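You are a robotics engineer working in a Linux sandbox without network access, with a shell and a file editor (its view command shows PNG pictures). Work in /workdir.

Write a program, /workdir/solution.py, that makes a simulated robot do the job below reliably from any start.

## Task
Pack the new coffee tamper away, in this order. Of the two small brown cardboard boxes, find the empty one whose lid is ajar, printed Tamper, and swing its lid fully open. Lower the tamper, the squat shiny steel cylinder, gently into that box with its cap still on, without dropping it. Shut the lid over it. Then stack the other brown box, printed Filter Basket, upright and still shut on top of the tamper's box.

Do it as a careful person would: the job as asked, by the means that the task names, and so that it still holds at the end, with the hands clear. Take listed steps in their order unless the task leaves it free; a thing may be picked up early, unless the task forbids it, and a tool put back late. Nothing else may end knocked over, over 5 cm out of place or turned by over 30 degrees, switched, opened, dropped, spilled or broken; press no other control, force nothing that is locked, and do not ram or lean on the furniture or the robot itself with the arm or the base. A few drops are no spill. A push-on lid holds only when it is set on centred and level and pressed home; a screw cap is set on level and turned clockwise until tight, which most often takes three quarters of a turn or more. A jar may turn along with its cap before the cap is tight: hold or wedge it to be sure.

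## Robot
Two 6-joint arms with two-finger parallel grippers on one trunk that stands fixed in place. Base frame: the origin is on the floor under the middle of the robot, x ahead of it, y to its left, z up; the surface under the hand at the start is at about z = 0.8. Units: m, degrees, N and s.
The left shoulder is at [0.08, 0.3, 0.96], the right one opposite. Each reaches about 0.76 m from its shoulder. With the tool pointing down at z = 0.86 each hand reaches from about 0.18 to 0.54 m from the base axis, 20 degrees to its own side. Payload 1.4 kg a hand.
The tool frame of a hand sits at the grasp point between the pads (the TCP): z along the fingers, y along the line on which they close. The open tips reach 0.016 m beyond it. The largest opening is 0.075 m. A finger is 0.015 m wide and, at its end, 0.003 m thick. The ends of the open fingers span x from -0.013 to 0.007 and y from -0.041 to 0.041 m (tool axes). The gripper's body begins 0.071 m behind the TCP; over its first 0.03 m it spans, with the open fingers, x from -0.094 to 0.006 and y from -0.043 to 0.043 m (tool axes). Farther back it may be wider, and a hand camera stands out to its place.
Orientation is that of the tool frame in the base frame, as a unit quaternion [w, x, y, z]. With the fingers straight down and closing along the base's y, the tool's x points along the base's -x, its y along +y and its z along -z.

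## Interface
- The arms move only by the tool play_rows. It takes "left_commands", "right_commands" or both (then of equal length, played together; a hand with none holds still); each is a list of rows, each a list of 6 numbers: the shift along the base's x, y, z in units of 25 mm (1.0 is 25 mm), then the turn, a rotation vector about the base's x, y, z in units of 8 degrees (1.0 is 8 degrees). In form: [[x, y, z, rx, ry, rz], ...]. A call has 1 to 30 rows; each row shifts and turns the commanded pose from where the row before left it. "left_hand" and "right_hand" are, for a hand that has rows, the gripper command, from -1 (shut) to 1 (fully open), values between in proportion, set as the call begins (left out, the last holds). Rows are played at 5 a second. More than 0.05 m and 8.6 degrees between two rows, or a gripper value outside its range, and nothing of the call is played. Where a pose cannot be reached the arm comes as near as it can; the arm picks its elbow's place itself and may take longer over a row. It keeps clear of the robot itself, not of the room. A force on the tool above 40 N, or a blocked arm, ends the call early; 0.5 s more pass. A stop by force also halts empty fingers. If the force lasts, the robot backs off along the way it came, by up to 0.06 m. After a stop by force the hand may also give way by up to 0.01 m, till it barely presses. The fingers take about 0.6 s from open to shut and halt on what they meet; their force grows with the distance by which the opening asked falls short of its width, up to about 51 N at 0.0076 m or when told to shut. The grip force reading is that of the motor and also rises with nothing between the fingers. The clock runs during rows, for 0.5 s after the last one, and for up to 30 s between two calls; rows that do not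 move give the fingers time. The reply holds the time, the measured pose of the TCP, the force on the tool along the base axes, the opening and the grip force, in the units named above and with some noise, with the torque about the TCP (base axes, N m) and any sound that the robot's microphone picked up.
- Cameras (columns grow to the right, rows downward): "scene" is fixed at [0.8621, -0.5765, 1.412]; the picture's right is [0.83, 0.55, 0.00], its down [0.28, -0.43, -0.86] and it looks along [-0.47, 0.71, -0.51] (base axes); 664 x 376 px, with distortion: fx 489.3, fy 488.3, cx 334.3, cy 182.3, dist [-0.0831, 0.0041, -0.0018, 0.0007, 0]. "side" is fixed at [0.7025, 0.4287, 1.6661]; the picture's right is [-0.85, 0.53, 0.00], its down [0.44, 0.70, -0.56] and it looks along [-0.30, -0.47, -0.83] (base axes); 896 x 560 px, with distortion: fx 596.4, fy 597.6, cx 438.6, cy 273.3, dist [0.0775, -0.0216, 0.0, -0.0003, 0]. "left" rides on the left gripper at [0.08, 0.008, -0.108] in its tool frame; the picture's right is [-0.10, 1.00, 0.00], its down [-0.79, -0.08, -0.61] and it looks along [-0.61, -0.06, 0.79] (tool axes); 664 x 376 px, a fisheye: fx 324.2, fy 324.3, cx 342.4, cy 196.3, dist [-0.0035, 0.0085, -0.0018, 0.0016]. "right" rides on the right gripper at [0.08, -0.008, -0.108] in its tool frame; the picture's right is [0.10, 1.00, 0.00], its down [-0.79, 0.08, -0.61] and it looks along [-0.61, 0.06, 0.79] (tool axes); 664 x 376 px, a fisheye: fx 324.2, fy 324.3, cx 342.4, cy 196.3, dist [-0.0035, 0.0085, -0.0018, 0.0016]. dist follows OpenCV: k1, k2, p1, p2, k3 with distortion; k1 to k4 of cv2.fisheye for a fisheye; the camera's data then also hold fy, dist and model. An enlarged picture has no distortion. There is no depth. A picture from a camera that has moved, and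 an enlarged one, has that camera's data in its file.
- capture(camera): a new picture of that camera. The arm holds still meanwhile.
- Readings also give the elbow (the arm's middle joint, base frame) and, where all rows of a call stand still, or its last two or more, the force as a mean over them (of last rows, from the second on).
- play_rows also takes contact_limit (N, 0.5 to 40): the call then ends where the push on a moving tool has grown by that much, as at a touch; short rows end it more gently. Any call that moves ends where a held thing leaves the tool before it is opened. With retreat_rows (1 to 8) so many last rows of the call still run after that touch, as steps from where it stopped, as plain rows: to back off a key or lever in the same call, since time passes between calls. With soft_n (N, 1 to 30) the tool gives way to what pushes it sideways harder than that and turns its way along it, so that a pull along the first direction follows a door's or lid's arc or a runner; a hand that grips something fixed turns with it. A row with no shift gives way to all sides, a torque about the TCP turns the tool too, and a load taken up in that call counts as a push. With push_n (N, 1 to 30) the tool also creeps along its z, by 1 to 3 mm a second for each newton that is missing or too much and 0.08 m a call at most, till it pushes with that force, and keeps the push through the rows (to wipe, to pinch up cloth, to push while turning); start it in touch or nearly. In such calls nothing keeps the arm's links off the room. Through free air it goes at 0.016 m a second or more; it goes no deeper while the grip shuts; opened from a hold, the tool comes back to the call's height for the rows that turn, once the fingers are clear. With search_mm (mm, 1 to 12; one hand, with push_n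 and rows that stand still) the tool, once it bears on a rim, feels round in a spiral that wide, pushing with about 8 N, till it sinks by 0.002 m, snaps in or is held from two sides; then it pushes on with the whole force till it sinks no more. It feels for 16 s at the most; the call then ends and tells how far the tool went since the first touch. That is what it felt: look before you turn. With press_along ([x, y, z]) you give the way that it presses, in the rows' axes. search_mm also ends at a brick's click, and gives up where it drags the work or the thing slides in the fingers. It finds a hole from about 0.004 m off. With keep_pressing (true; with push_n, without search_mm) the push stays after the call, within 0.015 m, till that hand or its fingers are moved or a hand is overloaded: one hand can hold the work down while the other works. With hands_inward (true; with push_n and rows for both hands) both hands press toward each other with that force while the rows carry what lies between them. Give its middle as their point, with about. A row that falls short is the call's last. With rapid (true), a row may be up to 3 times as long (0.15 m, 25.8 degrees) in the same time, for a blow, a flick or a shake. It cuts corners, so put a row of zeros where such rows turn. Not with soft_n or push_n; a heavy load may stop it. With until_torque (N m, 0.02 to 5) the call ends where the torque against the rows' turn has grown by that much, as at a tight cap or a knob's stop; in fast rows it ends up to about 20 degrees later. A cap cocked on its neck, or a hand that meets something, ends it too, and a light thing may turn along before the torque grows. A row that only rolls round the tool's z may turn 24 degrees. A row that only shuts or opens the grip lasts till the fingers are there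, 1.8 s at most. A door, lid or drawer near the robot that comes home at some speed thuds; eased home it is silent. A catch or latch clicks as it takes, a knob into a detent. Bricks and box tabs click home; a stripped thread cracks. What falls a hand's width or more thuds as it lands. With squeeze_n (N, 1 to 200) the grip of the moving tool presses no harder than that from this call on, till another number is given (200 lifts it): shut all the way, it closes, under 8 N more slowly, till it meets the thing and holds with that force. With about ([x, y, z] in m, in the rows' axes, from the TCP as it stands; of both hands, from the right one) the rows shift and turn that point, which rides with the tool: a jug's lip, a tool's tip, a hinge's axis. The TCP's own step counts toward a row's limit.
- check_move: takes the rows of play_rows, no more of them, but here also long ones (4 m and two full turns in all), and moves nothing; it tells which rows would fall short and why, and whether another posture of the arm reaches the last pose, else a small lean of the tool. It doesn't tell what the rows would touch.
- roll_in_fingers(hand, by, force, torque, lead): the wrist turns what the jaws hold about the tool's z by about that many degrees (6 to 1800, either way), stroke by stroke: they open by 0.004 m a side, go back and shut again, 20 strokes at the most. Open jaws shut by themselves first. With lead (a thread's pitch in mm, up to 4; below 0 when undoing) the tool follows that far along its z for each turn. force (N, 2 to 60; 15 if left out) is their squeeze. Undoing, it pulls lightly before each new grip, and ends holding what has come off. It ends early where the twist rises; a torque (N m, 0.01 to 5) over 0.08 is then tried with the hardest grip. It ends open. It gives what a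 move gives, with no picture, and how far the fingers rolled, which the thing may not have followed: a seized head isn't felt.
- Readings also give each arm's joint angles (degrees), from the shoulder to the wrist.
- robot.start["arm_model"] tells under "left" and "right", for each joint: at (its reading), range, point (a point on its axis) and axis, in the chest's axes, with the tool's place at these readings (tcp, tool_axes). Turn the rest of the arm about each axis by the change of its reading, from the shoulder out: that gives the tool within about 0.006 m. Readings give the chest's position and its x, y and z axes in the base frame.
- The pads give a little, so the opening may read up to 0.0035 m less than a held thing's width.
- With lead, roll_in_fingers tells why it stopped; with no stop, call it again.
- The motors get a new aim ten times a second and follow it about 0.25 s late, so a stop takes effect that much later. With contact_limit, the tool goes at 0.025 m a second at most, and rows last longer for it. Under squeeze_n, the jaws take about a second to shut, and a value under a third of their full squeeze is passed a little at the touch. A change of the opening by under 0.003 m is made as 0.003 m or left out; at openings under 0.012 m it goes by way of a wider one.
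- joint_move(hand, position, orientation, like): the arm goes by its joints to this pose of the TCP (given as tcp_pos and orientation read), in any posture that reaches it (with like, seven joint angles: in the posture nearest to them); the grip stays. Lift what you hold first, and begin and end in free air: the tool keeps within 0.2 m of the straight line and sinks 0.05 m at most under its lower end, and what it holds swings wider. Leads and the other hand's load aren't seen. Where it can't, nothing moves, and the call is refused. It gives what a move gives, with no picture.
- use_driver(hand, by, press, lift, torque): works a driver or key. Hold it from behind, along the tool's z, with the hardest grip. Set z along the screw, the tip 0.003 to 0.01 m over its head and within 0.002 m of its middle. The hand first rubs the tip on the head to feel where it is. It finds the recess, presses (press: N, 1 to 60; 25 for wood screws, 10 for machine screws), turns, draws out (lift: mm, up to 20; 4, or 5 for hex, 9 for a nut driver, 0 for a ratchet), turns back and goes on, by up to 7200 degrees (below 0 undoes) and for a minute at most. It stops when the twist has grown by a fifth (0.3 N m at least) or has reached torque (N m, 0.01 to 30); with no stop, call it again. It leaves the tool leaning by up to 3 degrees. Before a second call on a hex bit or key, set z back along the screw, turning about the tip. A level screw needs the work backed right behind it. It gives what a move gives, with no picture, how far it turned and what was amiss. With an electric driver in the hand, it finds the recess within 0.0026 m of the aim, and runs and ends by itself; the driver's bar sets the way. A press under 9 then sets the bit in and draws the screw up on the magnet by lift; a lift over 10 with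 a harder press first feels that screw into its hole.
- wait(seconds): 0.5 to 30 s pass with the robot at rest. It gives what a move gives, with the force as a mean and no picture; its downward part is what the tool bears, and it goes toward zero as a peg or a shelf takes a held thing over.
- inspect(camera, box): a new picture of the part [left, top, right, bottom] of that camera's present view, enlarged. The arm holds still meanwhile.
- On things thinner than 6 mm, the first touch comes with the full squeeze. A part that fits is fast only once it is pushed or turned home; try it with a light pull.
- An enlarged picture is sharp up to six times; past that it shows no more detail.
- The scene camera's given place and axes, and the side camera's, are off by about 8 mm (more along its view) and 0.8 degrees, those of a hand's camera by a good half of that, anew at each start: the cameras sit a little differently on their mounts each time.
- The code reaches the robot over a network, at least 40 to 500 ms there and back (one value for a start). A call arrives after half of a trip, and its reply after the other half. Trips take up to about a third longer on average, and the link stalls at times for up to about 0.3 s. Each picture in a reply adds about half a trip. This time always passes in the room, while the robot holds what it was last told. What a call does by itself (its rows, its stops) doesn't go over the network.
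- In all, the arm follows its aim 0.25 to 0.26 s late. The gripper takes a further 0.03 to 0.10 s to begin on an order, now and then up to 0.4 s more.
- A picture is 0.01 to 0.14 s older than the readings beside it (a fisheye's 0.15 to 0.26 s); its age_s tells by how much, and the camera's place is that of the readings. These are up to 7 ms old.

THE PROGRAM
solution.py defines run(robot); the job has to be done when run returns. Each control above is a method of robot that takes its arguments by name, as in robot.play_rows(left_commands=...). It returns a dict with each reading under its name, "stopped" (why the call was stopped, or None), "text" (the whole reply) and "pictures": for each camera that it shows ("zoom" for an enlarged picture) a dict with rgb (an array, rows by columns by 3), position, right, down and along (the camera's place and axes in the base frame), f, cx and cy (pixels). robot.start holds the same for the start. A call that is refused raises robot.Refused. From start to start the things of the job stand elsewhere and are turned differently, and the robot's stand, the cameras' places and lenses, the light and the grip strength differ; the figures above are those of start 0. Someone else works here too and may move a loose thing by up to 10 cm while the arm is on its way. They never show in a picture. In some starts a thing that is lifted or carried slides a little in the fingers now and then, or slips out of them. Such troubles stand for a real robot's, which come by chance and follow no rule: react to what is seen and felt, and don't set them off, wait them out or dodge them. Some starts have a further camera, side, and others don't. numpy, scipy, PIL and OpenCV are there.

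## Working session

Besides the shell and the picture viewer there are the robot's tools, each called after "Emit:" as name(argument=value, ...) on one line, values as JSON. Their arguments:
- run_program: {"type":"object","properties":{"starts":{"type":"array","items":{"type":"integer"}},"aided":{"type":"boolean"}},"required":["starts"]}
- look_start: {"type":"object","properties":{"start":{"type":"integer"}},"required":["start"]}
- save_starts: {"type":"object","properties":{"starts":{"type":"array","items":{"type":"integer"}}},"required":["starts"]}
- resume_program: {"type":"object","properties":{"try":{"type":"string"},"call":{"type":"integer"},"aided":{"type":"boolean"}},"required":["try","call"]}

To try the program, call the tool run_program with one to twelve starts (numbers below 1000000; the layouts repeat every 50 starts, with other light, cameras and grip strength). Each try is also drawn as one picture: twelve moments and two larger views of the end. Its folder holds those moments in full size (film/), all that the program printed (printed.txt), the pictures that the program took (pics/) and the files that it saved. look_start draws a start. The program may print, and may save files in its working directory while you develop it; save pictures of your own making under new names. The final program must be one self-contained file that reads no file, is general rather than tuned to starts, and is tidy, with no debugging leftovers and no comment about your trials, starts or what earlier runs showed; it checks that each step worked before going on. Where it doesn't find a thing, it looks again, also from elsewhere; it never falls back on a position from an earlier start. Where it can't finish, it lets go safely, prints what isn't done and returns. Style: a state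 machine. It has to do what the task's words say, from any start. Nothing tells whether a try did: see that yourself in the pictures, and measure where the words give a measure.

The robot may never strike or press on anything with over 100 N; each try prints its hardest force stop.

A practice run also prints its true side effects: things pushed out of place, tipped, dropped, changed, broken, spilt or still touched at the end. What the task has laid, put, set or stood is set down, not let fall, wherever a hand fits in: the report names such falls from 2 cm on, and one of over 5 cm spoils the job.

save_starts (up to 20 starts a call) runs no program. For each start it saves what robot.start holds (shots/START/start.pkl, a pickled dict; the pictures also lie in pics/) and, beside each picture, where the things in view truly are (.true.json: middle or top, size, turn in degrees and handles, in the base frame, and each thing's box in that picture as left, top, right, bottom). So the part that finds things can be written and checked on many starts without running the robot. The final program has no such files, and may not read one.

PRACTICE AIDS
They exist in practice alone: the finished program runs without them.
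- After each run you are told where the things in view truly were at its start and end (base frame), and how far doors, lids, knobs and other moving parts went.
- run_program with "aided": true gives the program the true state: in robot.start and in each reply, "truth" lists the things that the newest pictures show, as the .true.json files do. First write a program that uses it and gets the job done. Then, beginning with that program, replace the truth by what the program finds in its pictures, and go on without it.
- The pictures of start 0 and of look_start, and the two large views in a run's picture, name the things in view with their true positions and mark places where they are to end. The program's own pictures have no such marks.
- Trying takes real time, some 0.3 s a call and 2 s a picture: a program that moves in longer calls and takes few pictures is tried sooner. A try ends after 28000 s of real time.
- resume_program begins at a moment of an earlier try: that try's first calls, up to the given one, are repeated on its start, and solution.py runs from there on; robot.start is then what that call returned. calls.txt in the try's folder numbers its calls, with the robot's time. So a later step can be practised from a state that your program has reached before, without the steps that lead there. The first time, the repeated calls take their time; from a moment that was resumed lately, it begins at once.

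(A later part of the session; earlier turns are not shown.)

```bash
cd /workdir; cat src/job.py
```

```text
# ---------------------------------------------------------------- the job

class State(Enum):
    PREPARE = auto()
    SURVEY = auto()
    OPEN_LID = auto()
    PICK = auto()
    NUDGE = auto()
    SET_ASIDE = auto()
    LOWER_IN = auto()
    SHUT_LID = auto()
    STACK = auto()
    LEAVE_SHUT = auto()
    CHECK = auto()
    RECOVER = auto()
    GIVE_UP = auto()
    DONE = auto()


SURE = 0.54                     # the least merit of a fit that is believed anywhere
WIDE, CLOSE = slack(0.017, 0.015, 3, 6, 6), slack(0.005, 0.004, 1.5, 2, 3)
OVERHEAD, FELT = slack(0.006, 0.007, 1.5, 2, 2), slack(0.005, 0.0015, 1.5, 3, 2)
IN_HAND, PUSHED = slack(0.004, 0.005, 4, 2, 0), slack(0.008, 0.004, 3, 5, 12)
MOST_SETBACKS, MOST_STATES = 10, 100


def apart(a, b):
    return np.linalg.norm((a - b)[:2]) > 0.05


def likeliest(found):
    """Of the (rank, pose, thing) found, the best one, or the best two that are two things at two places."""
    pairs = [(a, b) for a, b in itertools.combinations(found, 2) if a[2] is not b[2] and apart(a[1].p, b[1].p)]
    return max(pairs + [(entry,) for entry in found], key=lambda entries: sum(e[0] - 0.45 for e in entries), default=())


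class Job:
    """A state machine: each state's method does one step, checks it, and returns the next state."""

    def __init__(self, robot):
        self.robot = robot
        readings = dict(robot.start)
        self.arms = [Arm(robot, side, readings) for side in ("left", "right")]
        self.cameras = [name for name in ("side", "scene") if name in robot.start["pictures"]]
        self.box = Thing("tamper box", Box(0.066, 0.068, 0.068))
        self.tamper = Thing("tamper", Tamper(), width=0.049, force=60, weight=5.5,
                            holds=((0.032, 0.003, 0.0), (0.054, -0.003, 0.3), (0.058, -0.004, 5.0)),
                            leeway=0.002, cruise=0.03)
        self.basket = Thing("basket box", Box(0.068, 0.068, 0.064, shut=True), width=0.068, force=14, weight=0.5,
                            holds=((0.034, 0.002, 0.0), (0.046, 0.002, 0.3), (0.046, -0.016, 1.0), (0.05, -0.021, 4.0)))
        self.table = Table([self.box, self.tamper, self.basket])
        self.lid = self.lid_seen = LID_AJAR      # as far as it was last pushed or seen, and as far as it was seen
        self.packed = self.lost = self.basket_ajar = False
        self.move = self.grip = self.origin = None
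        self.setbacks = self.vain_looks = 0

    def run(self):
        state = State.PREPARE
        for count in itertools.count():
            if state is State.DONE:
                return
            if count > MOST_STATES or self.setbacks > MOST_SETBACKS:
                state = State.GIVE_UP
            try:
                state = getattr(self, state.name.lower())()
            except (Setback, self.robot.Refused) as trouble:
                print(f"{state.name}: {trouble}")
                self.setbacks += 1
                state = State.DONE if state is State.GIVE_UP else State.RECOVER

    @property
    def cargo(self):
        return self.basket if self.packed else self.tamper

    @property
    def wanted(self):
        """The things that are neither packed away nor in the hand."""
        return [thing for thing in self.table.things
                if not (self.packed and thing is self.tamper or self.grip and thing is self.cargo)]

    def missing(self, kind=object):
        return [thing for thing in self.wanted if not thing.pose and isinstance(thing.model, kind)]

    @property
    def stacked(self):
        if not (self.box.pose and self.basket.pose) or self.grip:
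            return False
        offset = self.box.pose.local(self.basket.pose.p)
        return np.linalg.norm(offset[:2]) < 0.018 and offset[2] > self.box.model.height / 2

    def next_step(self):
        if not self.packed:
            return State.PICK if self.box.pose.lid > LID_OPEN else State.OPEN_LID
        if self.stacked:
            return State.CHECK
        return State.PICK if self.box.pose.lid < LID_SHUT else State.SHUT_LID

    def seat(self, thing):
        """Where a thing belongs, in the frame of the tamper's box."""
        return self.box.model.seat(thing is self.tamper)

    # ---- states

    def prepare(self):
        for arm in self.arms:
            arm.line(raised(arm.pose, 0.085), opening=MAX_OPENING, hold=3)
            arm.calibrate()
            self.park(arm)
            if arm.mount_support < 0.5:
                arm.calibrate()
        return State.SURVEY

    def survey(self):
        """Finds the things with the fixed cameras and, where those don't show them, with the hands' cameras."""
        before = {thing: thing.pose for thing in self.table.things}
        for thing in self.wanted:
            thing.pose = None
        views = []
        for view, enlarge in self.overviews():
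            views.append(view)
            self.find(view, enlarge, before)
        if not self.grip:
            self.table.forget()
        for view in views:
            self.table.carve(view, 0.45 if view.fisheye else 2.0)
        missing = self.missing()
        self.lost = bool(missing)
        for thing in missing:
            thing.pose = before[thing]
        if missing and self.grip and self.box.pose:
            return self.replan(direct=False)
        if missing:
            raise Setback("can't find the " + " or the ".join(thing.name for thing in missing))
        return self.replan() if self.grip else self.next_step()

    def open_lid(self):
        self.watch(self.swing_lid(True), self.box, PUSHED)
        if self.lid < LID_OPEN:
            raise Setback("the lid is not fully open")
        return self.next_step()

    def shut_lid(self):
        """An open box's rim looks much like a shut lid, so the tamper must not show either. That can be told only
        from above: from the side, its top looks like the lid's edges."""
        arm, box = self.swing_lid(False), self.box
        view = arm.look()
        self.watch(arm, box, PUSHED, view)
        seen = box.pose
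        self.believe(box, Pose(seen.p, seen.R, LID_STOP))
        from_above = unit(seen.local(view.p) - box.model.height * UP)[2] > 0.15
        if from_above and self.seated(view, self.tamper):
            raise Setback("the tamper still shows")
        self.believe(box, seen)
        if self.lid > LID_SHUT:
            raise Setback("the lid is not quite shut")
        return self.next_step()

    def pick(self):
        thing = self.cargo
        move = self.close_in(thing, self.plan_move)
        if not move and thing is self.basket:
            return State.NUDGE
        if not move:
            raise Setback("no arm can get at the tamper")
        self.move = move
        move.arm.set_fingers(0, thing.force)
        if not self.fingers_hold():
            raise Setback(f"the fingers missed the {thing.name}")
        self.watch(move.arm, thing, CLOSE)
        self.origin = thing.pose
        self.note_grip()
        return self.delivery()

    def nudge(self):
        """Turns the basket box where it stands so far off that the fingers can only take it face on."""
        thing = self.basket
        nudge = self.close_in(thing, lambda: plan_nudge(self.table, self.arms, thing))
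        if not nudge:
            raise Setback("no arm can get at the basket box")
        arm, start = nudge.arm, nudge.arm.pose
        arm.line(thing.pose.tool(nudge.end), 0.015)
        arm.line(start, 0.04)
        arm.line(drawn_back(start, FAR))
        thing.pose = thing.pose.moved(np.r_[0, 0, 0, nudge.turn * UP, 0])
        self.watch(arm, thing, slack(0.015, 0.005, 2, 12, 0))
        return State.PICK

    def set_aside(self):
        """Stands the thing on a free place of the table, to be taken anew from there."""
        arm, place = self.move.arm, self.move.place
        self.travel(arm, self.over(place, 0.03))
        self.check_grip()
        self.set_down(self.over(place, 0.0), 0.018)
        self.let_go(MAX_OPENING)
        if self.cargo is self.basket:
            return State.LEAVE_SHUT
        arm.line(drawn_back(arm.pose, FAR))
        self.watch(arm, self.tamper, WIDE)
        return self.next_step()

    def lower_in(self):
        arm, tamper, box = self.move.arm, self.tamper, self.box
        rim = box.model.height
        self.bring_over(rim + 0.02)
        self.enter_box()
        self.set_down(self.over(box.pose, self.seat(tamper)[2]), 0.007)
        self.let_go(tamper.width + RELEASE)
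        self.slip_out()
        arm.line(drawn_back(arm.pose, NEAR), opening=MAX_OPENING)
        view = arm.look()
        tamper.pose = None
        self.watch(arm, box, CLOSE, view)
        self.find_seated(view, tamper)
        if not self.packed:
            raise Setback("the tamper doesn't show in its box")
        return self.next_step()

    def stack(self):
        arm, top = self.move.arm, self.seat(self.basket)[2]
        self.bring_over(top + 0.022)
        self.check_grip()
        arm.reach(self.over(self.box.pose, top + 0.012), 0.03, np.eye(3) / [0.002, 0.002, 0.003])
        self.set_down(self.over(self.box.pose, top), 0.007)
        self.let_go(MAX_OPENING)
        return State.LEAVE_SHUT

    def leave_shut(self):
        """Takes the open fingers off the basket box, on the level if there is room, lest they lift its lid in passing.
        A lid that has been lifted all the same is pressed down again."""
        arm, basket = self.move.arm, self.basket
        level = arm.pose[0] + 0.05 * unit(np.cross(UP, arm.pose[1][:, 1])), arm.pose[1]
        here, there = (self.table.cost(arm, [pose], MAX_OPENING, [(basket, None)]) for pose in (arm.pose, level))
        arm.line(level if there < here + 2 else drawn_back(arm.pose, NEAR), 0.03)
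        arm.line(drawn_back(arm.pose, 0.055))
        for presses in itertools.count():
            view = arm.look()
            seen, shut = fit_lid(view, basket.model, basket.pose), fit(view, basket.model, basket.pose, CLOSE)
            self.basket_ajar = seen.lid > LID_FLUSH and seen.merit > max(shut.merit + 0.04, basket.model.trust)
            if not self.basket_ajar or presses == 2:
                break
            self.press_lid(arm, seen)
        self.watch(arm, basket, CLOSE, view)
        if not (self.stacked or self.move.place):
            raise Setback("the basket box doesn't stand on the other")
        return self.next_step()

    def check(self):
        """With the hands clear, looks whether the stack still stands."""
        for arm in self.arms:
            self.park(arm)
        verdicts = []
        for camera in self.cameras:
            view = self.enlarged(camera, self.overview(camera), self.basket.pose.p - 0.02 * UP)
            verdicts.append(self.table.sight(view, self.basket, self.basket.pose.upright(), WIDE))
            if verdicts[-1].merit > self.basket.model.trust:
                break
        else:
            if any(pose.seen > 0.7 for pose in verdicts):
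                self.basket.pose = None
                raise Setback("the stack doesn't show any more")
        print("The tamper is packed, its box is shut, and the basket box stands on it.")
        if self.basket_ajar:
            print("Not done: the basket box's lid still looks ajar.")
        return State.DONE

    def recover(self):
        """Draws back, keeping hold of what is still held, so that the table can be surveyed again."""
        if self.grip and self.fingers_hold():
            arm = self.move.arm
            height = max(TABLE_Z + 0.12 - self.carried().p[2], 0.005)
            arm.play([arm.pose] * 4 + straight(arm.pose, raised(arm.pose, height), 0.05), load=self.cargo.weight)
            self.travel(arm, arm.aside())
            self.check_grip(keep=False)
            return State.SURVEY
        self.grip = None
        for arm in self.arms:
            if not arm.resting:
                arm.relax(load=0.0)
                arm.set_fingers(MAX_OPENING if arm.opening > 0.02 else 0.0, 5)
                arm.line(drawn_back(arm.pose, 0.05), 0.05)
                self.park(arm)
        return State.CHECK if self.stacked else State.SURVEY

    def give_up(self):
        """Tells what is left to do, stands what is held back where it was taken, and draws the hands clear."""
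        steps = ["open the tamper's box", "lower the tamper into it", "shut its lid", "stack the basket box on it"]
        done = 2 + int(self.lid_seen < LID_SHUT) if self.packed else int(self.lid_seen > LID_OPEN)
        print("Not done: " + "; ".join(steps[done:]) + ".")
        if self.grip and self.fingers_hold():
            self.move.turn = 0.0
            with suppress(Setback):
                self.travel(self.move.arm, self.over(self.origin, 0.03))
            self.move.arm.touch_down(0.2)
            self.let_go(MAX_OPENING)
        self.grip = None
        self.recover()
        return State.DONE

    # ---- finding things

    def overview(self, camera):
        return self.masked(self.robot.capture(camera=camera)["pictures"][camera])

    def masked(self, pic):
        view = View(pic)
        for arm in self.arms:
            arm.mask(view)
        return view

    def enlarged(self, camera, view, place):
        half = 0.12 * view.scale(place) * np.array([view.w / view.h, 1])
        size = np.array([view.w, view.h])
        corner = np.clip(view.pixels(place + 0.05 * UP) - half, 0, size - 2 * half)
        box = np.r_[corner, corner + 2 * half].astype(int).tolist()
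        return self.masked(self.robot.inspect(camera=camera, box=box)["pictures"]["zoom"])

    def overviews(self):
        """Views of the table, each with a means to enlarge a place, till all that is wanted has been found."""
        for camera in self.cameras:
            view = self.overview(camera)
            yield view, partial(self.enlarged, camera, view)
        for arm in self.arms:
            for distance, tilt in ((0.28, 18), (0.38, 35), (0.48, 45)):
                if self.grip or not self.missing():
                    break
                self.travel(arm, arm.lookout(-0.45, distance, 1.01, tilt))
                view = arm.look()
                yield view, lambda place: view
            if not self.grip:
                self.park(arm)

    def find(self, view, enlarge, before):
        """Looks closer for the things that have no pose: at their last ones, which before holds, then elsewhere."""
        def free(place):
            return all(apart(thing.pose.p, place) for thing in self.table.things if thing.pose)

        for thing in self.missing():
            if before[thing] and free(before[thing].p):
                place = np.r_[before[thing].p[:2], TABLE_Z]
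                pose = recognise(enlarge(place), thing.model, place, [before[thing].yaw], self.lids(thing, True))
                if pose.merit > SURE + 0.1 and free(pose.p) and self.may_be(thing, pose):
                    self.believe(thing, pose)
        for kind in (Box, Tamper):
            things, found = self.missing(kind), []
            for place in filter(free, things[0].model.candidates(view) if things else []):
< truncated lines 348-357 >
...lid."""
        return thing is not self.box or self.packed or pose.lid > LID_RAISED

    def lids(self, thing, unsure):
        """The angles at which a thing's lid is looked for."""
        if thing is not self.box:
            return [0.0]
        return [self.lid, *np.radians(range(150, -1, -25))] if unsure else [self.lid]

    def identify(self, view, place, things, before):
        """Rank, pose and thing for all that may stand at a place. Shut boxes are told apart by their last places."""
        for thing in things:
            pose = recognise(view, thing.model, place, thing.model.yaws, self.lids(thing, self.lost))
            if pose.merit > SURE and self.may_be(thing, pose):
                way = np.linalg.norm((pose.p - before[thing].p)[:2]) if before[thing] else 0.0
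                yield pose.rank - max(way - 0.1, 0), pose, thing

    def seated(self, view, thing):
        """The thing's pose if it shows where it belongs: in the box or on it."""
        box = self.box.pose
        pose = self.table.sight(view, thing, Pose(box.at(self.seat(thing)), box.R), slack(0.003, 0.004, 2, 2, 0))
        return pose if pose.merit > thing.model.trust else None

    def find_seated(self, view, thing):
        thing.pose = pose = self.seated(view, thing)
        if pose and thing is self.tamper and np.linalg.norm(self.box.pose.local(pose.p) - self.seat(thing)) < 0.009:
            self.packed, thing.pose = True, None

    def believe(self, thing, pose):
        thing.pose = pose
        if thing is self.box:
            self.lid = self.lid_seen = pose.lid

    def watch(self, arm, thing, sigma, view=None):
        """Takes a thing's pose from the hand's camera and returns how far it is from the last one."""
        view, prior, first = view or arm.look(), thing.pose.standing(), sigma is WIDE
        pose = self.table.sight(view, thing, prior if first else thing.pose, sigma, first and thing is self.box)
        if pose.merit < thing.model.trust:
            self.table.blind_spots.append(arm.pose)
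            raise Setback(f"the {thing.name} isn't where it was last seen")
        if not self.may_be(thing, pose):
            self.basket.pose, thing.pose, self.lid = pose, None, LID_AJAR
            raise Setback("that box is shut, so it must be the basket box")
        self.believe(thing, pose)
        self.table.carve(view, 0.35)
        return np.linalg.norm((pose.upright().p - prior.p)[:2]) + 0.05 * abs(wrap(pose.yaw - prior.yaw))

    # ---- moving the hands

    def park(self, arm):
        if not arm.resting:
            arm.play(self.table.route(arm, arm.rest))

    def travel(self, arm, pose):
        for other in self.arms:
            if other is not arm:
                self.park(other)
        if np.linalg.norm(pose[0] - arm.pose[0]) < 0.03 and np.linalg.norm(turn_between(arm.pose[1], pose[1])) < 0.2:
            path = straight(arm.pose, pose, 0.08)
        else:
            path = self.table.route(arm, pose, self.grip and (self.cargo, self.grip.at(self.cargo.model.hull())))
        load = self.cargo.weight if self.grip else 0.0
        arm.play([arm.pose] * (5 if load > arm.load else 0) + path, load=load)

    def look_closer(self, thing):
        """Takes a thing's pose anew from the nearer hand."""
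        arm = min(self.arms, key=lambda arm: arm.distance_to(thing.pose.p))
        distance = np.clip(arm.distance_to(thing.pose.p) - 0.1, 0.25, 0.56)
        heading = arm.heading_to(thing.pose.p) * arm.outward
        self.travel(arm, arm.lookout(heading, distance, 0.96, np.interp(distance, [0.25, 0.56], [10, 50])))
        self.watch(arm, thing, WIDE)

    def plan_move(self):
        """The best move for the cargo; none if it is awkward and turning the basket box would help."""
        move = MovePlanner(self.table, self.arms, self.cargo, self.box).plan()
        awkward = move and self.packed and move.cost > 12
        return None if awkward and plan_nudge(self.table, self.arms, self.basket) else move

    def close_in(self, thing, planner):
        """Plans a grasp or push and brings the hand to its beginning, looking again on the way. Returns the plan."""
        for _ in range(4):
            plan = planner() or self.look_closer(thing) or planner()
            if not plan:
                return None
            arm = plan.arm
            self.travel(arm, drawn_back(thing.pose.standing().tool(plan.entry(thing.pose.lid)), FAR))
            if abs(arm.opening - plan.opening) > 0.003:
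                arm.set_fingers(plan.opening, 5)
            if self.watch(arm, thing, WIDE) < 0.012:
                break
        first = thing.pose
        for stage, within in ((partial(plan.hover, thing.model), [0.004, 0.001, 0.004]), (plan.entry, thing.leeway)):
            for _ in range(3):
                pose = thing.pose.tool(stage(thing.pose.lid))
                tolerance = pose[1] / within
                arm.reach(pose, 0.04, tolerance)
                thing.pose = first
                if self.watch(arm, thing, CLOSE) > 0.015:
                    raise Setback(f"the {thing.name} has moved")
                if np.linalg.norm((thing.pose.tool(stage(thing.pose.lid))[0] - arm.pose[0]) @ tolerance) < 1.4:
                    break
        return plan

    def swing_lid(self, opens):
        """Pushes the lid round its hinge with a finger, and returns the arm that did it."""
        box = self.box
        stroke = self.close_in(box, lambda: plan_stroke(self.table, self.arms, box, opens))
        if not stroke:
            raise Setback("no arm can get at the lid")
        arm, lids = stroke.arm, stroke.angles(box.pose.lid)
        for part in np.array_split(lids, 1 + len(lids) // 8):
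            corners = [arm.pose] + [box.pose.tool(stroke.pushing(lid)) for lid in part]
            speed = 0.025 if opens or part[-1] > 0.2 else 0.01
            arm.play([pose for a, b in zip(corners, corners[1:]) for pose in straight(a, b, speed)], hold=0)
            self.lid = box.pose.lid = part[-1]
            if part[-1] != stroke.end and not self.lid_follows(arm, opens):
                arm.line(corners[0], 0.025)
                arm.line(box.pose.tool(stroke.at(part[0], 0.02)), 0.025)
                raise Setback("the lid doesn't follow the finger")
        if not opens:
            arm.touch_down(0.028)
            arm.relax()
        self.lid = box.pose.lid = LID_STOP * opens
        clear = box.pose.tool(stroke.exit())
        arm.line(clear, 0.03)
        arm.line(drawn_back(clear, 0.05))
        return arm

    def press_lid(self, arm, pose):
        """Presses the basket box's lid down in its middle with the shut fingers, and comes back."""
        start, model = arm.pose, self.basket.model
        tip = min(finger_points(0.0, 1, TIP[2:]) @ start[1].T, key=lambda point: point[2])
        on_lid = pose.upright().at(model.seat(False)) - tip, start[1]
        above = raised(on_lid, 0.015 + model.lid_length * math.sin(pose.lid))
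        aloft = raised(start, max(above[0][2] - start[0][2], 0))
        arm.line(aloft, opening=0.0, hold=5)
        arm.line(above, 0.05)
        arm.line(raised(on_lid, 0.008), 0.015)
        arm.touch_down(0.022)
        arm.relax()
        arm.line(above, 0.03)
        arm.line(aloft, 0.05)
        arm.line(start, opening=MAX_OPENING, hold=4)

    def lid_follows(self, arm, opens):
        """Whether the lid, as far as it shows, has come as far as it was pushed, and the box has stayed down."""
        pose = self.box.pose
        seen = self.table.sight(arm.look(), self.box, pose, slack(0.006, 0.004, 4, 3, 10))
        lag, lean = (pose.lid - seen.lid) * (1 if opens else -1), abs(seen.R[:, 2] @ pose.R[:, 0])
        return seen.merit < self.box.model.trust or (lag < np.radians(12) and lean < np.radians(6))

    # ---- carrying

    def fingers_hold(self):
        return -0.006 < self.move.arm.opening - self.cargo.width < 0.012

    def note_grip(self):
        (p, R), pose = self.move.arm.pose, self.cargo.pose
        self.grip = Pose((pose.p - p) @ R, R.T @ pose.R)

    def carried(self):
        p, R = self.move.arm.pose
        return Pose(p + R @ self.grip.p, R @ self.grip.R)

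    def over(self, place, height):
        """The tool pose at which the held thing's foot is this high over a place, turned as planned."""
        R = about_z(self.move.turn) @ self.grip.R.T
        p, R = place.tool((height * UP - R @ self.grip.p, R))
        leaned = self.move.arm.attainable((p, R))[1]
        return p + (R - leaned) @ self.grip.p, leaned

    def check_grip(self, keep=True):
        """Sees how the thing sits in the fingers now, and returns the view."""
        thing, view = self.cargo, self.move.arm.look()
        if not self.fingers_hold():
            raise Setback(f"the {thing.name} has slipped out of the fingers")
        for sigma in (IN_HAND, 3 * IN_HAND):
            thing.pose = fit(view, thing.model, self.carried(), sigma)
            if thing.pose.merit > thing.model.trust:
                self.note_grip()
                return view
        thing.pose = self.carried()
        if keep:
            raise Setback(f"can't make out how the {thing.name} sits in the fingers")

    def replan(self, direct=True):
        move = MovePlanner(self.table, self.arms, self.cargo, self.box).plan(self.move, direct)
        if move is None:
            raise Setback(f"no place to take the {self.cargo.name} to")
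        self.move = move
        return self.delivery()

    def delivery(self):
        return State.SET_ASIDE if self.move.place else State.STACK if self.packed else State.LOWER_IN

    def vantage(self, height):
        """A tool pose beside the box and near it, dipped if need be, from which the box shows past the held thing."""
        arm, held = self.move.arm, self.grip.at(self.cargo.model.hull())
        p, R = self.over(self.box.pose.upright(), height)
        across, wanted = unit(R[:, 1] * [1, 1, 0]), min(0.7 + 0.12 * self.vain_looks, 0.95)
        askew = min(0.012 * (1 + self.vain_looks), 0.035)

        def option(side, back, dip):
            shift = side * across - back * np.cross(across, UP) + 0.03 * dip * UP
            pose = p + shift, rotvec(dip * across) @ R
            points = np.vstack([arm.shape(pose, MAX_OPENING)[0], Pose(*pose).at(held)])
            way_in = points - np.linspace(0, 0.8, 7)[:, None, None] * shift
            unseen = max(wanted - arm.would_show(self.box, raised(pose, askew), held), 0)
            cost = (2 * unseen + 3 * np.linalg.norm(shift) + 0.4 * dip + 0.5 * np.linalg.norm(pose[0] - arm.pose[0])
                    + 0.02 / max(arm.kin.inverse(*pose)[1], 0.01)
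                    + 100 * max(0.02 - self.table.gaps(way_in, 0.0, [self.cargo]).min(), 0)
                    + 20 * self.table.crowding(self.table.clutter, points, 0.0))
            return cost, pose

        options = itertools.product((-0.11, -0.08, 0.08, 0.11), (0, 0.02, 0.045, 0.075, 0.11), (0, 0.2, 0.4))
        return min(itertools.starmap(option, options), key=lambda entry: entry[0])[1]

    def bring_over(self, height):
        """Looks at the box from beside it, then brings the held thing over it, this high above its foot."""
        arm, box = self.move.arm, self.box
        for _ in range(3):
            level = box.pose.upright().p[2]
            self.travel(arm, self.vantage(height + 0.005))
            view = self.check_grip()
            self.vain_looks += 1
            moved = self.watch(arm, box, WIDE, view)
            self.vain_looks = 0
            if moved > 0.05 or arm.kin.inverse(*self.over(box.pose, height))[1] < 0:
                raise Setback("the box has moved")
            if moved < 0.02 and abs(box.pose.upright().p[2] - level - 0.005) < 0.016:
                break
        arm.line(self.over(box.pose, height), 0.06)

    def centre(self, aim, sigma):
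        """Brings the tamper to just over the box's rim, looking and correcting. Returns the last view."""
        arm, rim = self.move.arm, self.box.model.height
        for height in rim + np.array([0.013, 0.007, 0.007, 0.007, 0.007]):
            arm.reach(aim(height), 0.03, np.eye(3) / [0.0008, 0.0008, 0.003])
            view = self.check_grip()
            self.watch(arm, self.box, sigma, view)
            if height < rim + 0.01 and np.linalg.norm((aim(height)[0] - arm.pose[0])[:2]) < 0.0012:
                break
        return view

    def enter_box(self):
        """Lowers the tamper most of the way into the box. If it meets the rim it is lifted again, and the next try
        goes by the height at which that was felt, and shies away from the side to which the box has dragged it."""
        arm, box, rim = self.move.arm, self.box, self.box.model.height
        sigma, shy = OVERHEAD, np.zeros(3)

        def aim(height):
            p, R = self.over(box.pose, height)
            return p + shy, R

        for _ in range(4):
            view = self.centre(aim, sigma)
            for depth in (0.0, 0.004, 0.008, 0.012, 0.017, 0.026, 0.04):
                arm.line(aim(rim - depth), 0.015)
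                drag = np.linalg.norm(arm.lag[:2])
                if arm.lag[2] < -0.0075 or drag > 0.005:
                    break
            else:
                return
            ray, rise = box.pose.at(rim * UP) - view.p, arm.pose[0][2] - aim(rim)[0][2]
            shy = 0.0015 * unit(arm.lag * [1, 1, 0]) * (drag > 0.004)
            arm.relax()
            arm.line(aim(rim + 0.018 + max(rise, 0)), 0.03)
            if rise > -0.008:
                box.pose.p, sigma = box.pose.p + ray * rise / ray[2], FELT
        raise Setback("the tamper keeps meeting the rim")

    def set_down(self, pose, doubt):
        """Lowers the tool to within doubt of the pose, then on till the held thing stands."""
        self.move.arm.line(raised(pose, doubt), 0.025)
        if not self.move.arm.touch_down(2 * doubt + 0.008):
            raise Setback(f"nothing bears the {self.cargo.name}")

    def slip_out(self):
        """Lifts the barely opened fingers out of the box; if it comes along, tries again with them less open."""
        arm, box, down = self.move.arm, self.box, self.move.arm.pose
        for opening in (self.tamper.width + 0.0005, self.tamper.width - 0.0005, None):
            arm.line(raised(down, 0.022), 0.03)
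            halfway = Pose(box.pose.p + 0.008 * UP, box.pose.R, box.pose.lid)
            if fit(arm.look(), box.model, halfway, slack(0.003, 0.009, 2, 2, 2)).p[2] - box.pose.p[2] < 0.011:
                return
            arm.line(down, 0.02)
            if opening is None:
                raise Setback("the fingers stick in the box")
            arm.set_fingers(0, 5)
            arm.set_fingers(opening, 2)

    def let_go(self, opening):
        arm = self.move.arm
        arm.relax(load=0.0)
        self.cargo.pose, self.grip = self.carried(), None
        arm.set_fingers(opening)


def run(robot):
    Job(robot).run()
```

```bash
cd /workdir; cat runs/046_start730/out.txt | cut -c1-220 | tail -70
```

```text
    #107 t196 l n10 [0.3407, 0.0455, 0.9495] lag [ 0.2 -0.3  0.8] F [-0.2, 0.7, 2.3] op 0.0008 0.0 | B[440, 4, 834]/0 L150.0 [666, 346, 832]/0
  f45 #108 fit tamper box [443.1 -30.2 827.9] yaw -30.5 tilt [-3.6  4.3] lid 152.6 m0.80 s0.80 l0.83 v0.98 ERR [ -4.9 -24.6  16.4] y-1.5 l2.6
    #109 t199 l n9 [0.3501, 0.0368, 0.9093] lag [-0.3 -0.7  0.7] F [-0.2, 0.0, 1.5] op 0.0008 0.0 | B[440, 4, 834]/0 L150.0 [666, 346, 832]/0
  f46 #110 fit tamper box [441.2 -25.8 826.3] yaw -30.5 tilt [-3.4  4.1] lid 152.9 m0.74 s0.74 l0.72 v0.93 ERR [ -4.  -23.5  16.8] y-1.5 l2.9
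    #111 t202 l n9 [0.3687, 0.0252, 0.9317] lag [1.1 0.5 1.9] F [-3.4, 2.7, -1.0] op 0.0008 0.1 | B[440, 4, 834]/0 L126.2 [666, 346, 832]/0
  f47 #112 fit tamper box [444.9 -26.2 823.4] yaw -30.6 tilt [-3.5  4. ] lid 128.0 m0.80 s0.80 l0.73 v0.92 ERR [ -2.  -22.2  15.6] y-1.6 l1.8
    #113 t204 l n9 [0.393, 0.0121, 0.9507] lag [ 0.  -0.1 -0.5] F [-4.3, 3.7, -1.3] op 0.0008 0.0 | B[440, 4, 834]/0 L98.2 [666, 346, 832]/0
  f48 #114 fit tamper box [447.9 -27.1 820.8] yaw -31.1 tilt [-3.6  4.6] lid 99.6 m0.75 s0.75 l0.71 v0.85 ERR [ -0.5 -20.4  14.9] y-2.1 l1.4
    #115 t207 l n7 [0.4137, 0.0011, 0.9528] lag [-0.5 -1.  -0.3] F [-3.7, 2.6, -0.7] op 0.0008 0.0 | B[440, 4, 834]/0 L74.1 [666, 346, 832]/0
  f49 #116 fit tamper box [448.4 -25.2 819.7] yaw -31.3 tilt [-3.8  4.3] lid 76.4 m0.76 s0.76 l0.74 v0.88 ERR [ -0.5 -19.   16.1] y-2.3 l2.3
    #117 t209 l n7 [0.4328, -0.0135, 0.9449] lag [-1.7  3.  -0.9] F [-4.4, 4.6, -0.7] op 0.0008 0.1 | B[440, 4, 834]/0 L49.2 [666, 346, 832]/0
  f50 #118 fit tamper box [448.7 -24.2 817.9] yaw -30.8 tilt [-4.8  4.9] lid 48.7 m0.85 s0.85 l0.83 v0.87 ERR [ -2.  -17.3  16.6] y-1.8 l-0.5
    #119 t211 l n7 [0.4429, -0.0165, 0.9272] lag [ 2.7 -2.5  0.9] F [-7.1, 6.0, -0.4] op 0.0008 0.0 | B[440, 4, 834]/0 L29.8 [666, 346, 832]/0
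  f51 #120 fit tamper box [447.6 -22.2 818.8] yaw -31.5 tilt [-4.1  4.1] lid 26.6 m0.74 s0.74 l0.71 v0.90 ERR [ -0.2 -18.4  18.6] y-2.5 l-3.2
    #121 t216 l n18 [0.4549, -0.0245, 0.9074] lag [0.  0.  0.4] F [0.0, 0.0, 0.9] op 0.0008 0.0 | B[440, 4, 834]/0 L5.2 [666, 346, 832]/0
    #122 t218 l n7 [0.4558, -0.0249, 0.9064] lag [-0.9  0.4 -1.1] F [-0.6, -1.2, 1.6] op 0.0008 0.1 | B[440, 4, 834]/0 L4.2 [666, 346, 832]/0
    #123 t220 l n7 [0.4559, -0.0252, 0.9047] lag [-1.   0.7 -1.9] F [0.0, -0.4, 2.3] op 0.0008 0.1 | B[440, 4, 834]/0 L2.6 [666, 346, 832]/0
    #124 t222 l n7 [0.4565, -0.0249, 0.9032] lag [-1.6  0.4 -2.9] F [-1.0, -0.3, 2.2] op 0.0008 0.0 | B[440, 4, 834]/0 L1.1 [666, 346, 832]/0
    #125 t224 l n7 [0.4568, -0.025, 0.902] lag [-1.9  0.5 -4.2] F [-0.1, -0.4, 2.0] op 0.0008 0.0 | B[440, 4, 834]/0 L-0.0 [666, 346, 832]/0 !! ['heard: thud']
    #126 t226 l n7 [0.457, -0.0251, 0.9017] lag [-2.1  0.6 -6.4] F [-0.8, -1.1, 3.4] op 0.0008 0.0 | B[440, 4, 834]/0 L-0.0 [666, 346, 832]/0
    #127 t228 l n7 [0.4579, -0.0257, 0.9029] lag [-0.9  0.6 -1.2] F [-3.8, 3.4, -0.6] op 0.0008 0.1 | B[440, 4, 834]/0 L-0.0 [666, 346, 832]/0
    #128 t230 l n6 [0.4548, -0.0244, 0.9129] lag [ 0.1 -0.1  1.9] F [0.6, -0.2, -1.9] op 0.0008 0.1 | B[440, 4, 834]/0 L-0.0 [666, 346, 832]/0
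    #129 t232 l n7 [0.438, -0.0095, 0.97] lag [-0.3  0.1 -0.8] F [1.5, -0.2, -2.2] op 0.0008 0.1 | B[440, 4, 834]/0 L-0.0 [666, 346, 832]/0
  f52 #130 fit tamper box [450.  -27.4 818.9] yaw -31.3 tilt [-4.6  5.4] lid 5.7 m0.76 s0.76 l0.55 v0.97 ERR [ -2.3 -16.9  17.4] y-2.3 l5.7
  f53 #130 fit tamper [448.  -24.5 820. ] yaw -31.3 tilt [-3.9  4.8] lid 0.0 m0.05 s0.05 l0.50 v0.60 ERR [ -3.2 -17.9  16.9] y-0.0 l0.0
== PICK #130
  spots {(0.51, 0.16): 1.6, (0.47, 0.12): 1.6, (0.51, 0.2): 1.7, (0.47, 0.16): 1.7, (0.51, 0.24): 1.7, (0.47, 0.2): 1.7, (0.51, 0.28): 1.7, (0.43, 0.16): 1.7}
  plan ('left', 55, (0.034, 0.002, 0.0), 0, 'cost 0.1', None, 'turn', 0)
    #131 t239 l n21 [0.6026, 0.3712, 0.9128] lag [ 0.7 -0.  -0.6] F [-1.2, -0.4, 0.9] op 0.0008 0.0 | B[440, 4, 834]/0 L-0.0 [666, 346, 832]/0
    #132 t241 l n4 [0.603, 0.371, 0.9121] lag [0.3 0.2 0.1] F [-1.8, -0.9, 1.3] op 0.0749 0.1 | B[440, 4, 834]/0 L-0.0 [666, 346, 832]/0
  f54 #133 fit basket box [676.6 355.5 823.3] yaw -27.6 tilt [-6.8 -2.6] lid 0.0 m0.84 s0.84 l0.50 v1.00 ERR [-0.3  5.3 16.1] y-0.6 l0.0
  spots {(0.51, 0.16): 1.7, (0.47, 0.12): 1.7, (0.51, 0.2): 1.7, (0.47, 0.16): 1.7, (0.51, 0.24): 1.7, (0.47, 0.2): 1.7, (0.51, 0.28): 1.7, (0.43, 0.16): 1.7}
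  plan ('left', 55, (0.034, 0.002, 0.0), 0, 'cost 0.2', None, 'turn', 0)
    #134 t243 l n3 [0.5986, 0.3868, 0.9128] lag [-0.7 -0.4 -0.6] F [-3.1, -1.5, -0.4] op 0.0749 0.0 | B[440, 4, 834]/0 L-0.0 [666, 346, 832]/0
  f55 #135 fit basket box [674.9 357.6 822.8] yaw -27.9 tilt [-6.7 -2.9] lid 0.0 m0.87 s0.87 l0.50 v1.00 ERR [-2.1  6.9 16. ] y-0.9 l0.0
    #136 t246 l n12 [0.6593, 0.3549, 0.9006] lag [0.8 0.  0.2] F [-3.5, -0.4, 1.4] op 0.0749 0.3 | B[440, 4, 834]/0 L-0.0 [666, 346, 832]/0
  f56 #137 fit basket box [674.7 351.6 820.8] yaw -28.3 tilt [-6.5 -2.3] lid 0.0 m0.87 s0.87 l0.50 v0.81 ERR [-0.6  2.4 19.8] y-1.3 l0.0
    #138 t248 l n2 [0.6606, 0.3496, 0.9026] lag [1.  0.8 2. ] F [-5.4, -1.3, -0.4] op 0.0749 0.0 | B[440, 4, 834]/0 L-0.0 [666, 346, 832]/0
    #139 t249 l n3 [0.6656, 0.3508, 0.9077] lag [-3.7 -0.9 -3.9] F [1.4, 0.5, 1.5] op 0.0749 0.1 | B[440, 4, 834]/0 L-0.0 [666, 346, 832]/0
    #140 t250 l n3 [0.6626, 0.3502, 0.9043] lag [0.2 0.  0.5] F [0.8, 1.1, 0.9] op 0.0749 0.1 | B[440, 4, 834]/0 L-0.0 [666, 346, 832]/0
  f57 #141 fit basket box [675.1 351.7 821.2] yaw -28.1 tilt [-6.6 -2.3] lid -0.0 m0.87 s0.87 l0.50 v0.79 ERR [-0.5  2.4 20.3] y-1.1 l-0.0
    #142 t253 l n8 [0.66, 0.3511, 0.8681] lag [ 1.7 -0.7 -0. ] F [0.6, -0.7, 1.9] op 0.0749 0.0 | B[440, 4, 834]/0 L-0.0 [666, 346, 832]/0
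  f58 #143 fit basket box [670.9 351.8 820.5] yaw -28.2 tilt [-6.9 -2.1] lid 0.0 m0.93 s0.93 l0.50 v0.77 ERR [-1.   4.1 19.5] y-1.2 l0.0
    #144 t256 l n7 [0.66, 0.3508, 0.8677] lag [ 1.7 -0.4  0.4] F [-1.8, -1.2, 1.1] op 0.0669 14.3 | B[440, 4, 834]/0 L-0.0 [666, 345, 832]/0
  f59 #145 fit basket box [671.2 350.7 820.3] yaw -26.8 tilt [-6.6 -2.1] lid 0.0 m0.87 s0.87 l0.50 v0.76 ERR [-0.3  3.9 19.3] y-0.8 l0.0
== STACK #145
    #146 t263 l n30 [0.5303, 0.0549, 0.9832] lag [-220.3 -118.5  -20.4] F [1.4, 0.2, -0.8] op 0.0669 14.2 | B[440, 4, 834]/0 L-0.0 [535, 65, 945]/9
    #147 t267 l n17 [0.3099, -0.0637, 0.9627] lag [0.1 0.1 0.1] F [2.0, -3.0, 0.2] op 0.0669 14.2 | B[440, 4, 834]/0 L-0.0 [325, -45, 924]/6
  f60 #148 fit basket box [315.2 -65.7 914.7] yaw -31.6 tilt [-0.7 -0.1] lid 0.0 m0.88 s0.88 l0.50 v0.74 ERR [-10.4 -20.8  22.6] y0.4 l-0.1
  f61 #148 fit tamper box [439.4 -28.6 823.3] yaw -31.4 tilt [-1.7  3.4] lid 2.5 m0.81 s0.81 l0.85 v0.66 ERR [ -4.8 -24.2  21.9] y-2.4 l2.5
    #149 t271 l n14 [0.4298, -0.0191, 0.961] lag [0.7 1.  0.9] F [-3.1, 1.3, 0.0] op 0.0669 15.1 | B[440, 4, 834]/0 L-0.0 [438, -8, 921]/4
  f62 #150 fit basket box [436.2 -23.8 914.4] yaw -30.7 tilt [-3.6  4.2] lid 0.0 m0.86 s0.86 l0.50 v0.74 ERR [ -4.7 -12.4  24.8] y0.3 l-0.1
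    #151 t272 l n3 [0.4325, -0.0199, 0.9524] lag [-0.7  1.  -1.4] F [-4.1, 2.8, -1.7] op 0.0669 14.6 | B[440, 4, 834]/0 L-0.0 [440, -8, 913]/6
    #152 t273 l n3 [0.4319, -0.0184, 0.9467] lag [-0.1 -0.5 -0.7] F [-0.2, -1.1, 1.9] op 0.0669 14.8 | B[440, 4, 834]/0 L-0.0 [440, -7, 908]/6
    #153 t275 l n7 [0.4322, -0.0186, 0.9444] lag [-0.4 -0.3 -0.9] F [-0.2, 0.3, 1.3] op 0.0669 14.5 | B[440, 4, 834]/0 L-0.0 [440, -7, 905]/6
    #154 t277 l n7 [0.4332, -0.0193, 0.9442] lag [-1.4  0.4 -3.2] F [0.5, -0.2, 1.8] op 0.0669 14.2 | B[440, 4, 834]/0 L-0.0 [441, -8, 905]/6
    #155 t279 l n7 [0.4339, -0.0198, 0.9438] lag [-2.1  0.9 -5.3] F [-0.3, -0.2, 2.1] op 0.0669 14.3 | B[440, 4, 834]/0 L-0.0 [442, -9, 905]/5
    #156 t281 l n7 [0.4342, -0.0193, 0.9441] lag [-0.3 -0.5 -0.3] F [-4.1, 1.5, -0.8] op 0.0669 14.5 | B[440, 4, 834]/0 L-0.0 [442, -8, 905]/5
    #157 t283 l n4 [0.4338, -0.0193, 0.9439] lag [ 0.1 -0.5 -0.1] F [-3.8, 1.8, -0.2] op 0.0749 0.1 | B[440, 4, 834]/0 L-0.0 [440, -8, 901]/0
== LEAVE_SHUT #157
    #158 t286 l n12 [0.3914, 0.0083, 0.9425] lag [ 0.5 -0.4  1.4] F [2.8, -2.0, -0.8] op 0.0749 0.1 | B[440, 4, 834]/0 L-0.0 [438, -5, 901]/0
    #159 t288 l n7 [0.3557, 0.0332, 0.9865] lag [-1.4  0.9 -2.7] F [1.1, -0.1, 0.3] op 0.0749 0.1 | B[440, 4, 834]/0 L-0.0 [438, -5, 901]/0
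  f63 #160 fit basket box [436.6 -26.3 903.8] yaw 52.9 tilt [-4.9  3.7] lid -0.6 m0.70 s0.70 l0.63 v1.00 ERR [ -8.9 -15.6  24.4] y-0.1 l-0.6
  f64 #160 fit basket box [437.2 -27.4 902.6] yaw -37.5 tilt [-4.6  3.9] lid -0.0 m0.79 s0.79 l0.50 v1.00 ERR [ -8.  -16.3  23.3] y-0.5 l-0.0
  f65 #160 fit basket box [437.2 -27.4 902.6] yaw -37.5 tilt [-4.6  3.9] lid -0.0 m0.79 s0.79 l0.50 v1.00 ERR [ -8.  -16.3  23.3] y-0.5 l-0.0
== CHECK #160
    #161 t294 l n21 [0.2341, 0.4197, 0.9913] lag [-0.9 -1.2 -1.3] F [3.5, -0.1, 1.8] op 0.0749 0.1 | B[440, 4, 834]/0 L-0.0 [438, -5, 901]/0
  f66 #163 fit basket box [440.8  -9.5 870.7] yaw -36.9 tilt [-0.2 -0.4] lid -0.0 m0.79 s0.79 l0.50 v1.00 ERR [ 2.6 -4.9  1.7] y0.1 l-0.0
The tamper is packed, its box is shut, and the basket box stands on it.
cpu 39 mounts [[3.7, -1.9, 0.4, -0.3, 5.1, 2.7], [1.5, -1.8, 9.7, 4.0, 0.0, 4.5]]
```

```bash
cd /workdir; cat src/dev.py; cat mk.sh; ls runs/046_start730 | head -40; cat runs/046_start730/printed.txt | tail -20
```

```text
# ===== DEV
import pickle, io, contextlib, traceback, time
SCENE_ONLY = False
BREAK = None
if BREAK:
    def _broken(self, *a): raise Setback('forced')
    setattr(Job, BREAK, _broken); MOST_SETBACKS = 1
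TN = {'tamper': 'coffee tamper'}
class Rec:
    def __init__(s, robot):
        s.r = robot; s.start = robot.start; s.Refused = robot.Refused; s.log = []; s.truth = {}; s.n = 0; s.npic = 0
        s.see(robot.start); s.state = {k: v for k, v in robot.start.items() if k != 'pictures'}
    def see(s, r):
        s.fresh = {t['name'] for t in r.get('truth', [])}
        for t in r.get('truth', []): s.truth[t['name']] = t
    def __getattr__(s, name):
        def f(**k):
            r = getattr(s.r, name)(**k); s.see(r); s.n += 1
            s.state.update({a: b for a, b in r.items() if a != 'pictures'})
            s.log.append((name, k, {a: b for a, b in s.state.items() if a != 'arm_model'}, {c: {a: b for a, b in p.items() if a != 'rgb'} for c, p in r['pictures'].items()}))
            if name == 'play_rows':
                h = 'left' if 'left_commands' in k else 'right'
                extra = [l[:170] for l in r['text'].split('\n') if not l.startswith(('left_', 'right_', 'chest', 't:', 'truth', 'stops so')) and 'joints allow' not in l and l.strip()]
                a = JOB.arms[h == 'right']; lag = (a.target[0] - np.array(r[h + '_tcp_pos'])) * 1000
                print('    #%d t%.0f %s n%d' % (s.n, r['t'], h[0], len(k[h + '_commands'])), r[h + '_tcp_pos'], 'lag', lag.round(1), 'F', r[h + '_ft_force'], 'op', r[h + '_opening'], r[h + '_finger_force'], s.brief(), *(['!!', extra] if extra else []))
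            return r
        return f
    def brief(s):
        T = s.truth
        if not T: return ''
        f = lambda n: '%s/%s' % ([round(x * 1000) for x in T[n]['centre']], T[n]['tilt']) if n in s.fresh else '-'
        return '| B%s L%s %s' % (f('tamper box'), T.get('tamper box lid', {}).get('now'), f('basket box' if JOB.packed else 'coffee tamper'))
    def pose(s, name):
        t = s.truth.get(TN.get(name, name))
        if not t or t['name'] not in s.fresh: return None
        if name == 'tamper': return Pose(np.array(t['centre']) - [0, 0, .040])
        return Pose(np.array(t['centre']) - [0, 0, t['size'][2] / 2], about_z(np.radians(t['yaw'] + 90)), np.radians(s.truth.get(name + ' lid', {}).get('now', 0)))
def overlay(v, m, p, size=300, rad=0.085, text=''):
    c = v.pixels(p.at([0, 0, 0.055])); r = rad * v.scale(p.at([0, 0, 0.055])); S = size / 2 / r
    M = np.array([[S, 0, size / 2 - S * c[0]], [0, S, size / 2 - S * c[1]]])
    im = (255 * (v.rgb[:, :, ::-1] / 255.) ** 0.75).astype(np.uint8); im[v.blocked > 0] = im[v.blocked > 0] * 0.75 + np.array([50, 0, 0])
    im = cv2.warpAffine(im, M, (size, size), flags=cv2.INTER_LINEAR)
    P, T, k, vis = m.outline(p.local(v.p), p.lid)
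    for u in v.pixels(p.at(P[vis])): cv2.circle(im, tuple((np.clip(u @ M[:, :2].T + M[:, 2], -999, 999) * 4).round().astype(int)), 4, (0, 255, 0), -1, cv2.LINE_AA, 2)
    cv2.putText(im, text + ' m%.2f s%.2f v%.2f' % (p.merit, p.support, p.seen), (3, 14), 0, 0.45, (255, 255, 255), 1)
    return im
SHOTS = []; FITS = []; DEPTH = [0]
def desc(p):
    return '%s yaw %.1f tilt %s lid %.1f m%.2f s%.2f l%.2f v%.2f' % ((p.p * 1000).round(1), np.degrees(p.yaw), np.degrees(p.R[:2, 2]).round(1), np.degrees(p.lid), p.merit, p.support, p.lid_support, p.seen)
def traced(fn):
    def g(view, model, *a, **kw):
        DEPTH[0] += 1; pose = fn(view, model, *a, **kw); DEPTH[0] -= 1
        if not DEPTH[0]:
            name = next(t.name for t in JOB.table.things if t.model is model); tp = REC.pose(name)
            err = ' ERR %s y%.1f l%.1f' % (((pose.upright().p - tp.p) * 1000).round(1), np.degrees(wrap(pose.yaw - tp.yaw, np.pi / 2)) * (name != 'tamper'), np.degrees(pose.lid - tp.lid)) if tp else ''
            print('  f%d #%d %s %s' % (len(SHOTS), REC.n, fn.__name__[:3], name), desc(pose) + err)
            SHOTS.append(overlay(view, model, pose, text='f%d' % len(SHOTS)))
            FITS.append(dict(n=REC.n, name=name, fn=fn.__name__, p=pose.p, R=pose.R, lid=pose.lid, merit=pose.merit, cam=(view.p, view.R), blocked=np.packbits(view.blocked), shape=view.blocked.shape, truth=dict(REC.truth)))
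        return pose
    return g
fit = traced(fit); recognise = traced(recognise); fit_lid = traced(fit_lid)
def stated(name):
    fn = getattr(Job, name)
    def g(self):
        print('==', name.upper(), '#%d' % REC.n); return fn(self)
    setattr(Job, name, g)
for _s in State:
    if _s is not State.DONE: stated(_s.name.lower())
_mp = MovePlanner.plan
def _plan(self, *a):
    m = _mp(self, *a)
    print('  plan', m and (m.arm.side, round(np.degrees(m.way[1])), m.way[2], round(np.degrees(m.heading)), 'cost %.1f' % m.cost, m.place and m.place.p.round(3).tolist(), 'turn', round(np.degrees(m.turn)))); return m
MovePlanner.plan = _plan
_bw = MovePlanner.by_way_of_table
def _by(self, *a):
    pickle.dump((self.table.empty[0], self.table.clutter, self.table.free_places()), open('table_%03d.pkl' % REC.n, 'wb'))
    ms = list(_bw(self, *a)); best = {}
    for m in filter(None, ms): k = tuple(m.place.p[:2].round(2).tolist()); best[k] = round(min(best.get(k, 99), m.cost), 1)
    print('  spots', {k: float(v) for k, v in best.items()}); return ms
MovePlanner.by_way_of_table = _by
_ps = plan_stroke
def plan_stroke(*a):
    k = _ps(*a)
    print('  plan', k and (k.arm.side, 'tilt %.0f' % np.degrees(np.arccos(-k.R[2, 2])), 'over %.0f' % np.degrees(k.overhang), k.opening)); return k
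_pn = plan_nudge
def plan_nudge(*a):
    k = _pn(*a)
    print('  plan nudge', k and (k.arm.side, 'tilt %.0f' % np.degrees(np.arccos(-k.start[1][2, 2])), 'turn %.0f' % np.degrees(k.turn))); return k
def run(robot):
    global REC, JOB
    REC = Rec(robot); t0 = time.process_time()
    with open('out.txt', 'w') as f, contextlib.redirect_stdout(f):
        try:
            JOB = Job(REC); JOB.cameras = JOB.cameras[-1:] if SCENE_ONLY else JOB.cameras; JOB.run()
        except Exception: traceback.print_exc(file=f)
        print('cpu %.0f' % (time.process_time() - t0), 'mounts', [(a.mount * 1000).round(1).tolist() for a in JOB.arms])
    pickle.dump((REC.log, {k: v for k, v in robot.start.items() if k != 'pictures'}), open('log.pkl', 'wb'))
    pickle.dump(FITS, open('fits.pkl', 'wb'))
    for i, im in enumerate(SHOTS): cv2.imwrite('fit_%03d.jpg' % i, im)
cat src/head.py src/vision.py src/arm.py src/plan.py src/job.py > solution.py
[ "$1" = final ] || cat src/dev.py >> solution.py
python3 -c "import ast;ast.parse(open('solution.py').read())"
calls.txt
film
film.png
fit_000.jpg
fit_001.jpg
fit_002.jpg
fit_003.jpg
fit_004.jpg
fit_005.jpg
fit_006.jpg
fit_007.jpg
fit_008.jpg
fit_009.jpg
fit_010.jpg
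fit_011.jpg
fit_012.jpg
fit_013.jpg
fit_014.jpg
fit_015.jpg
fit_016.jpg
fit_017.jpg
fit_018.jpg
fit_019.jpg
fit_020.jpg
fit_021.jpg
fit_022.jpg
fit_023.jpg
fit_024.jpg
fit_025.jpg
fit_026.jpg
fit_027.jpg
fit_028.jpg
fit_029.jpg
fit_030.jpg
fit_031.jpg
fit_032.jpg
fit_033.jpg
fit_034.jpg
fit_035.jpg
fit_036.jpg
```

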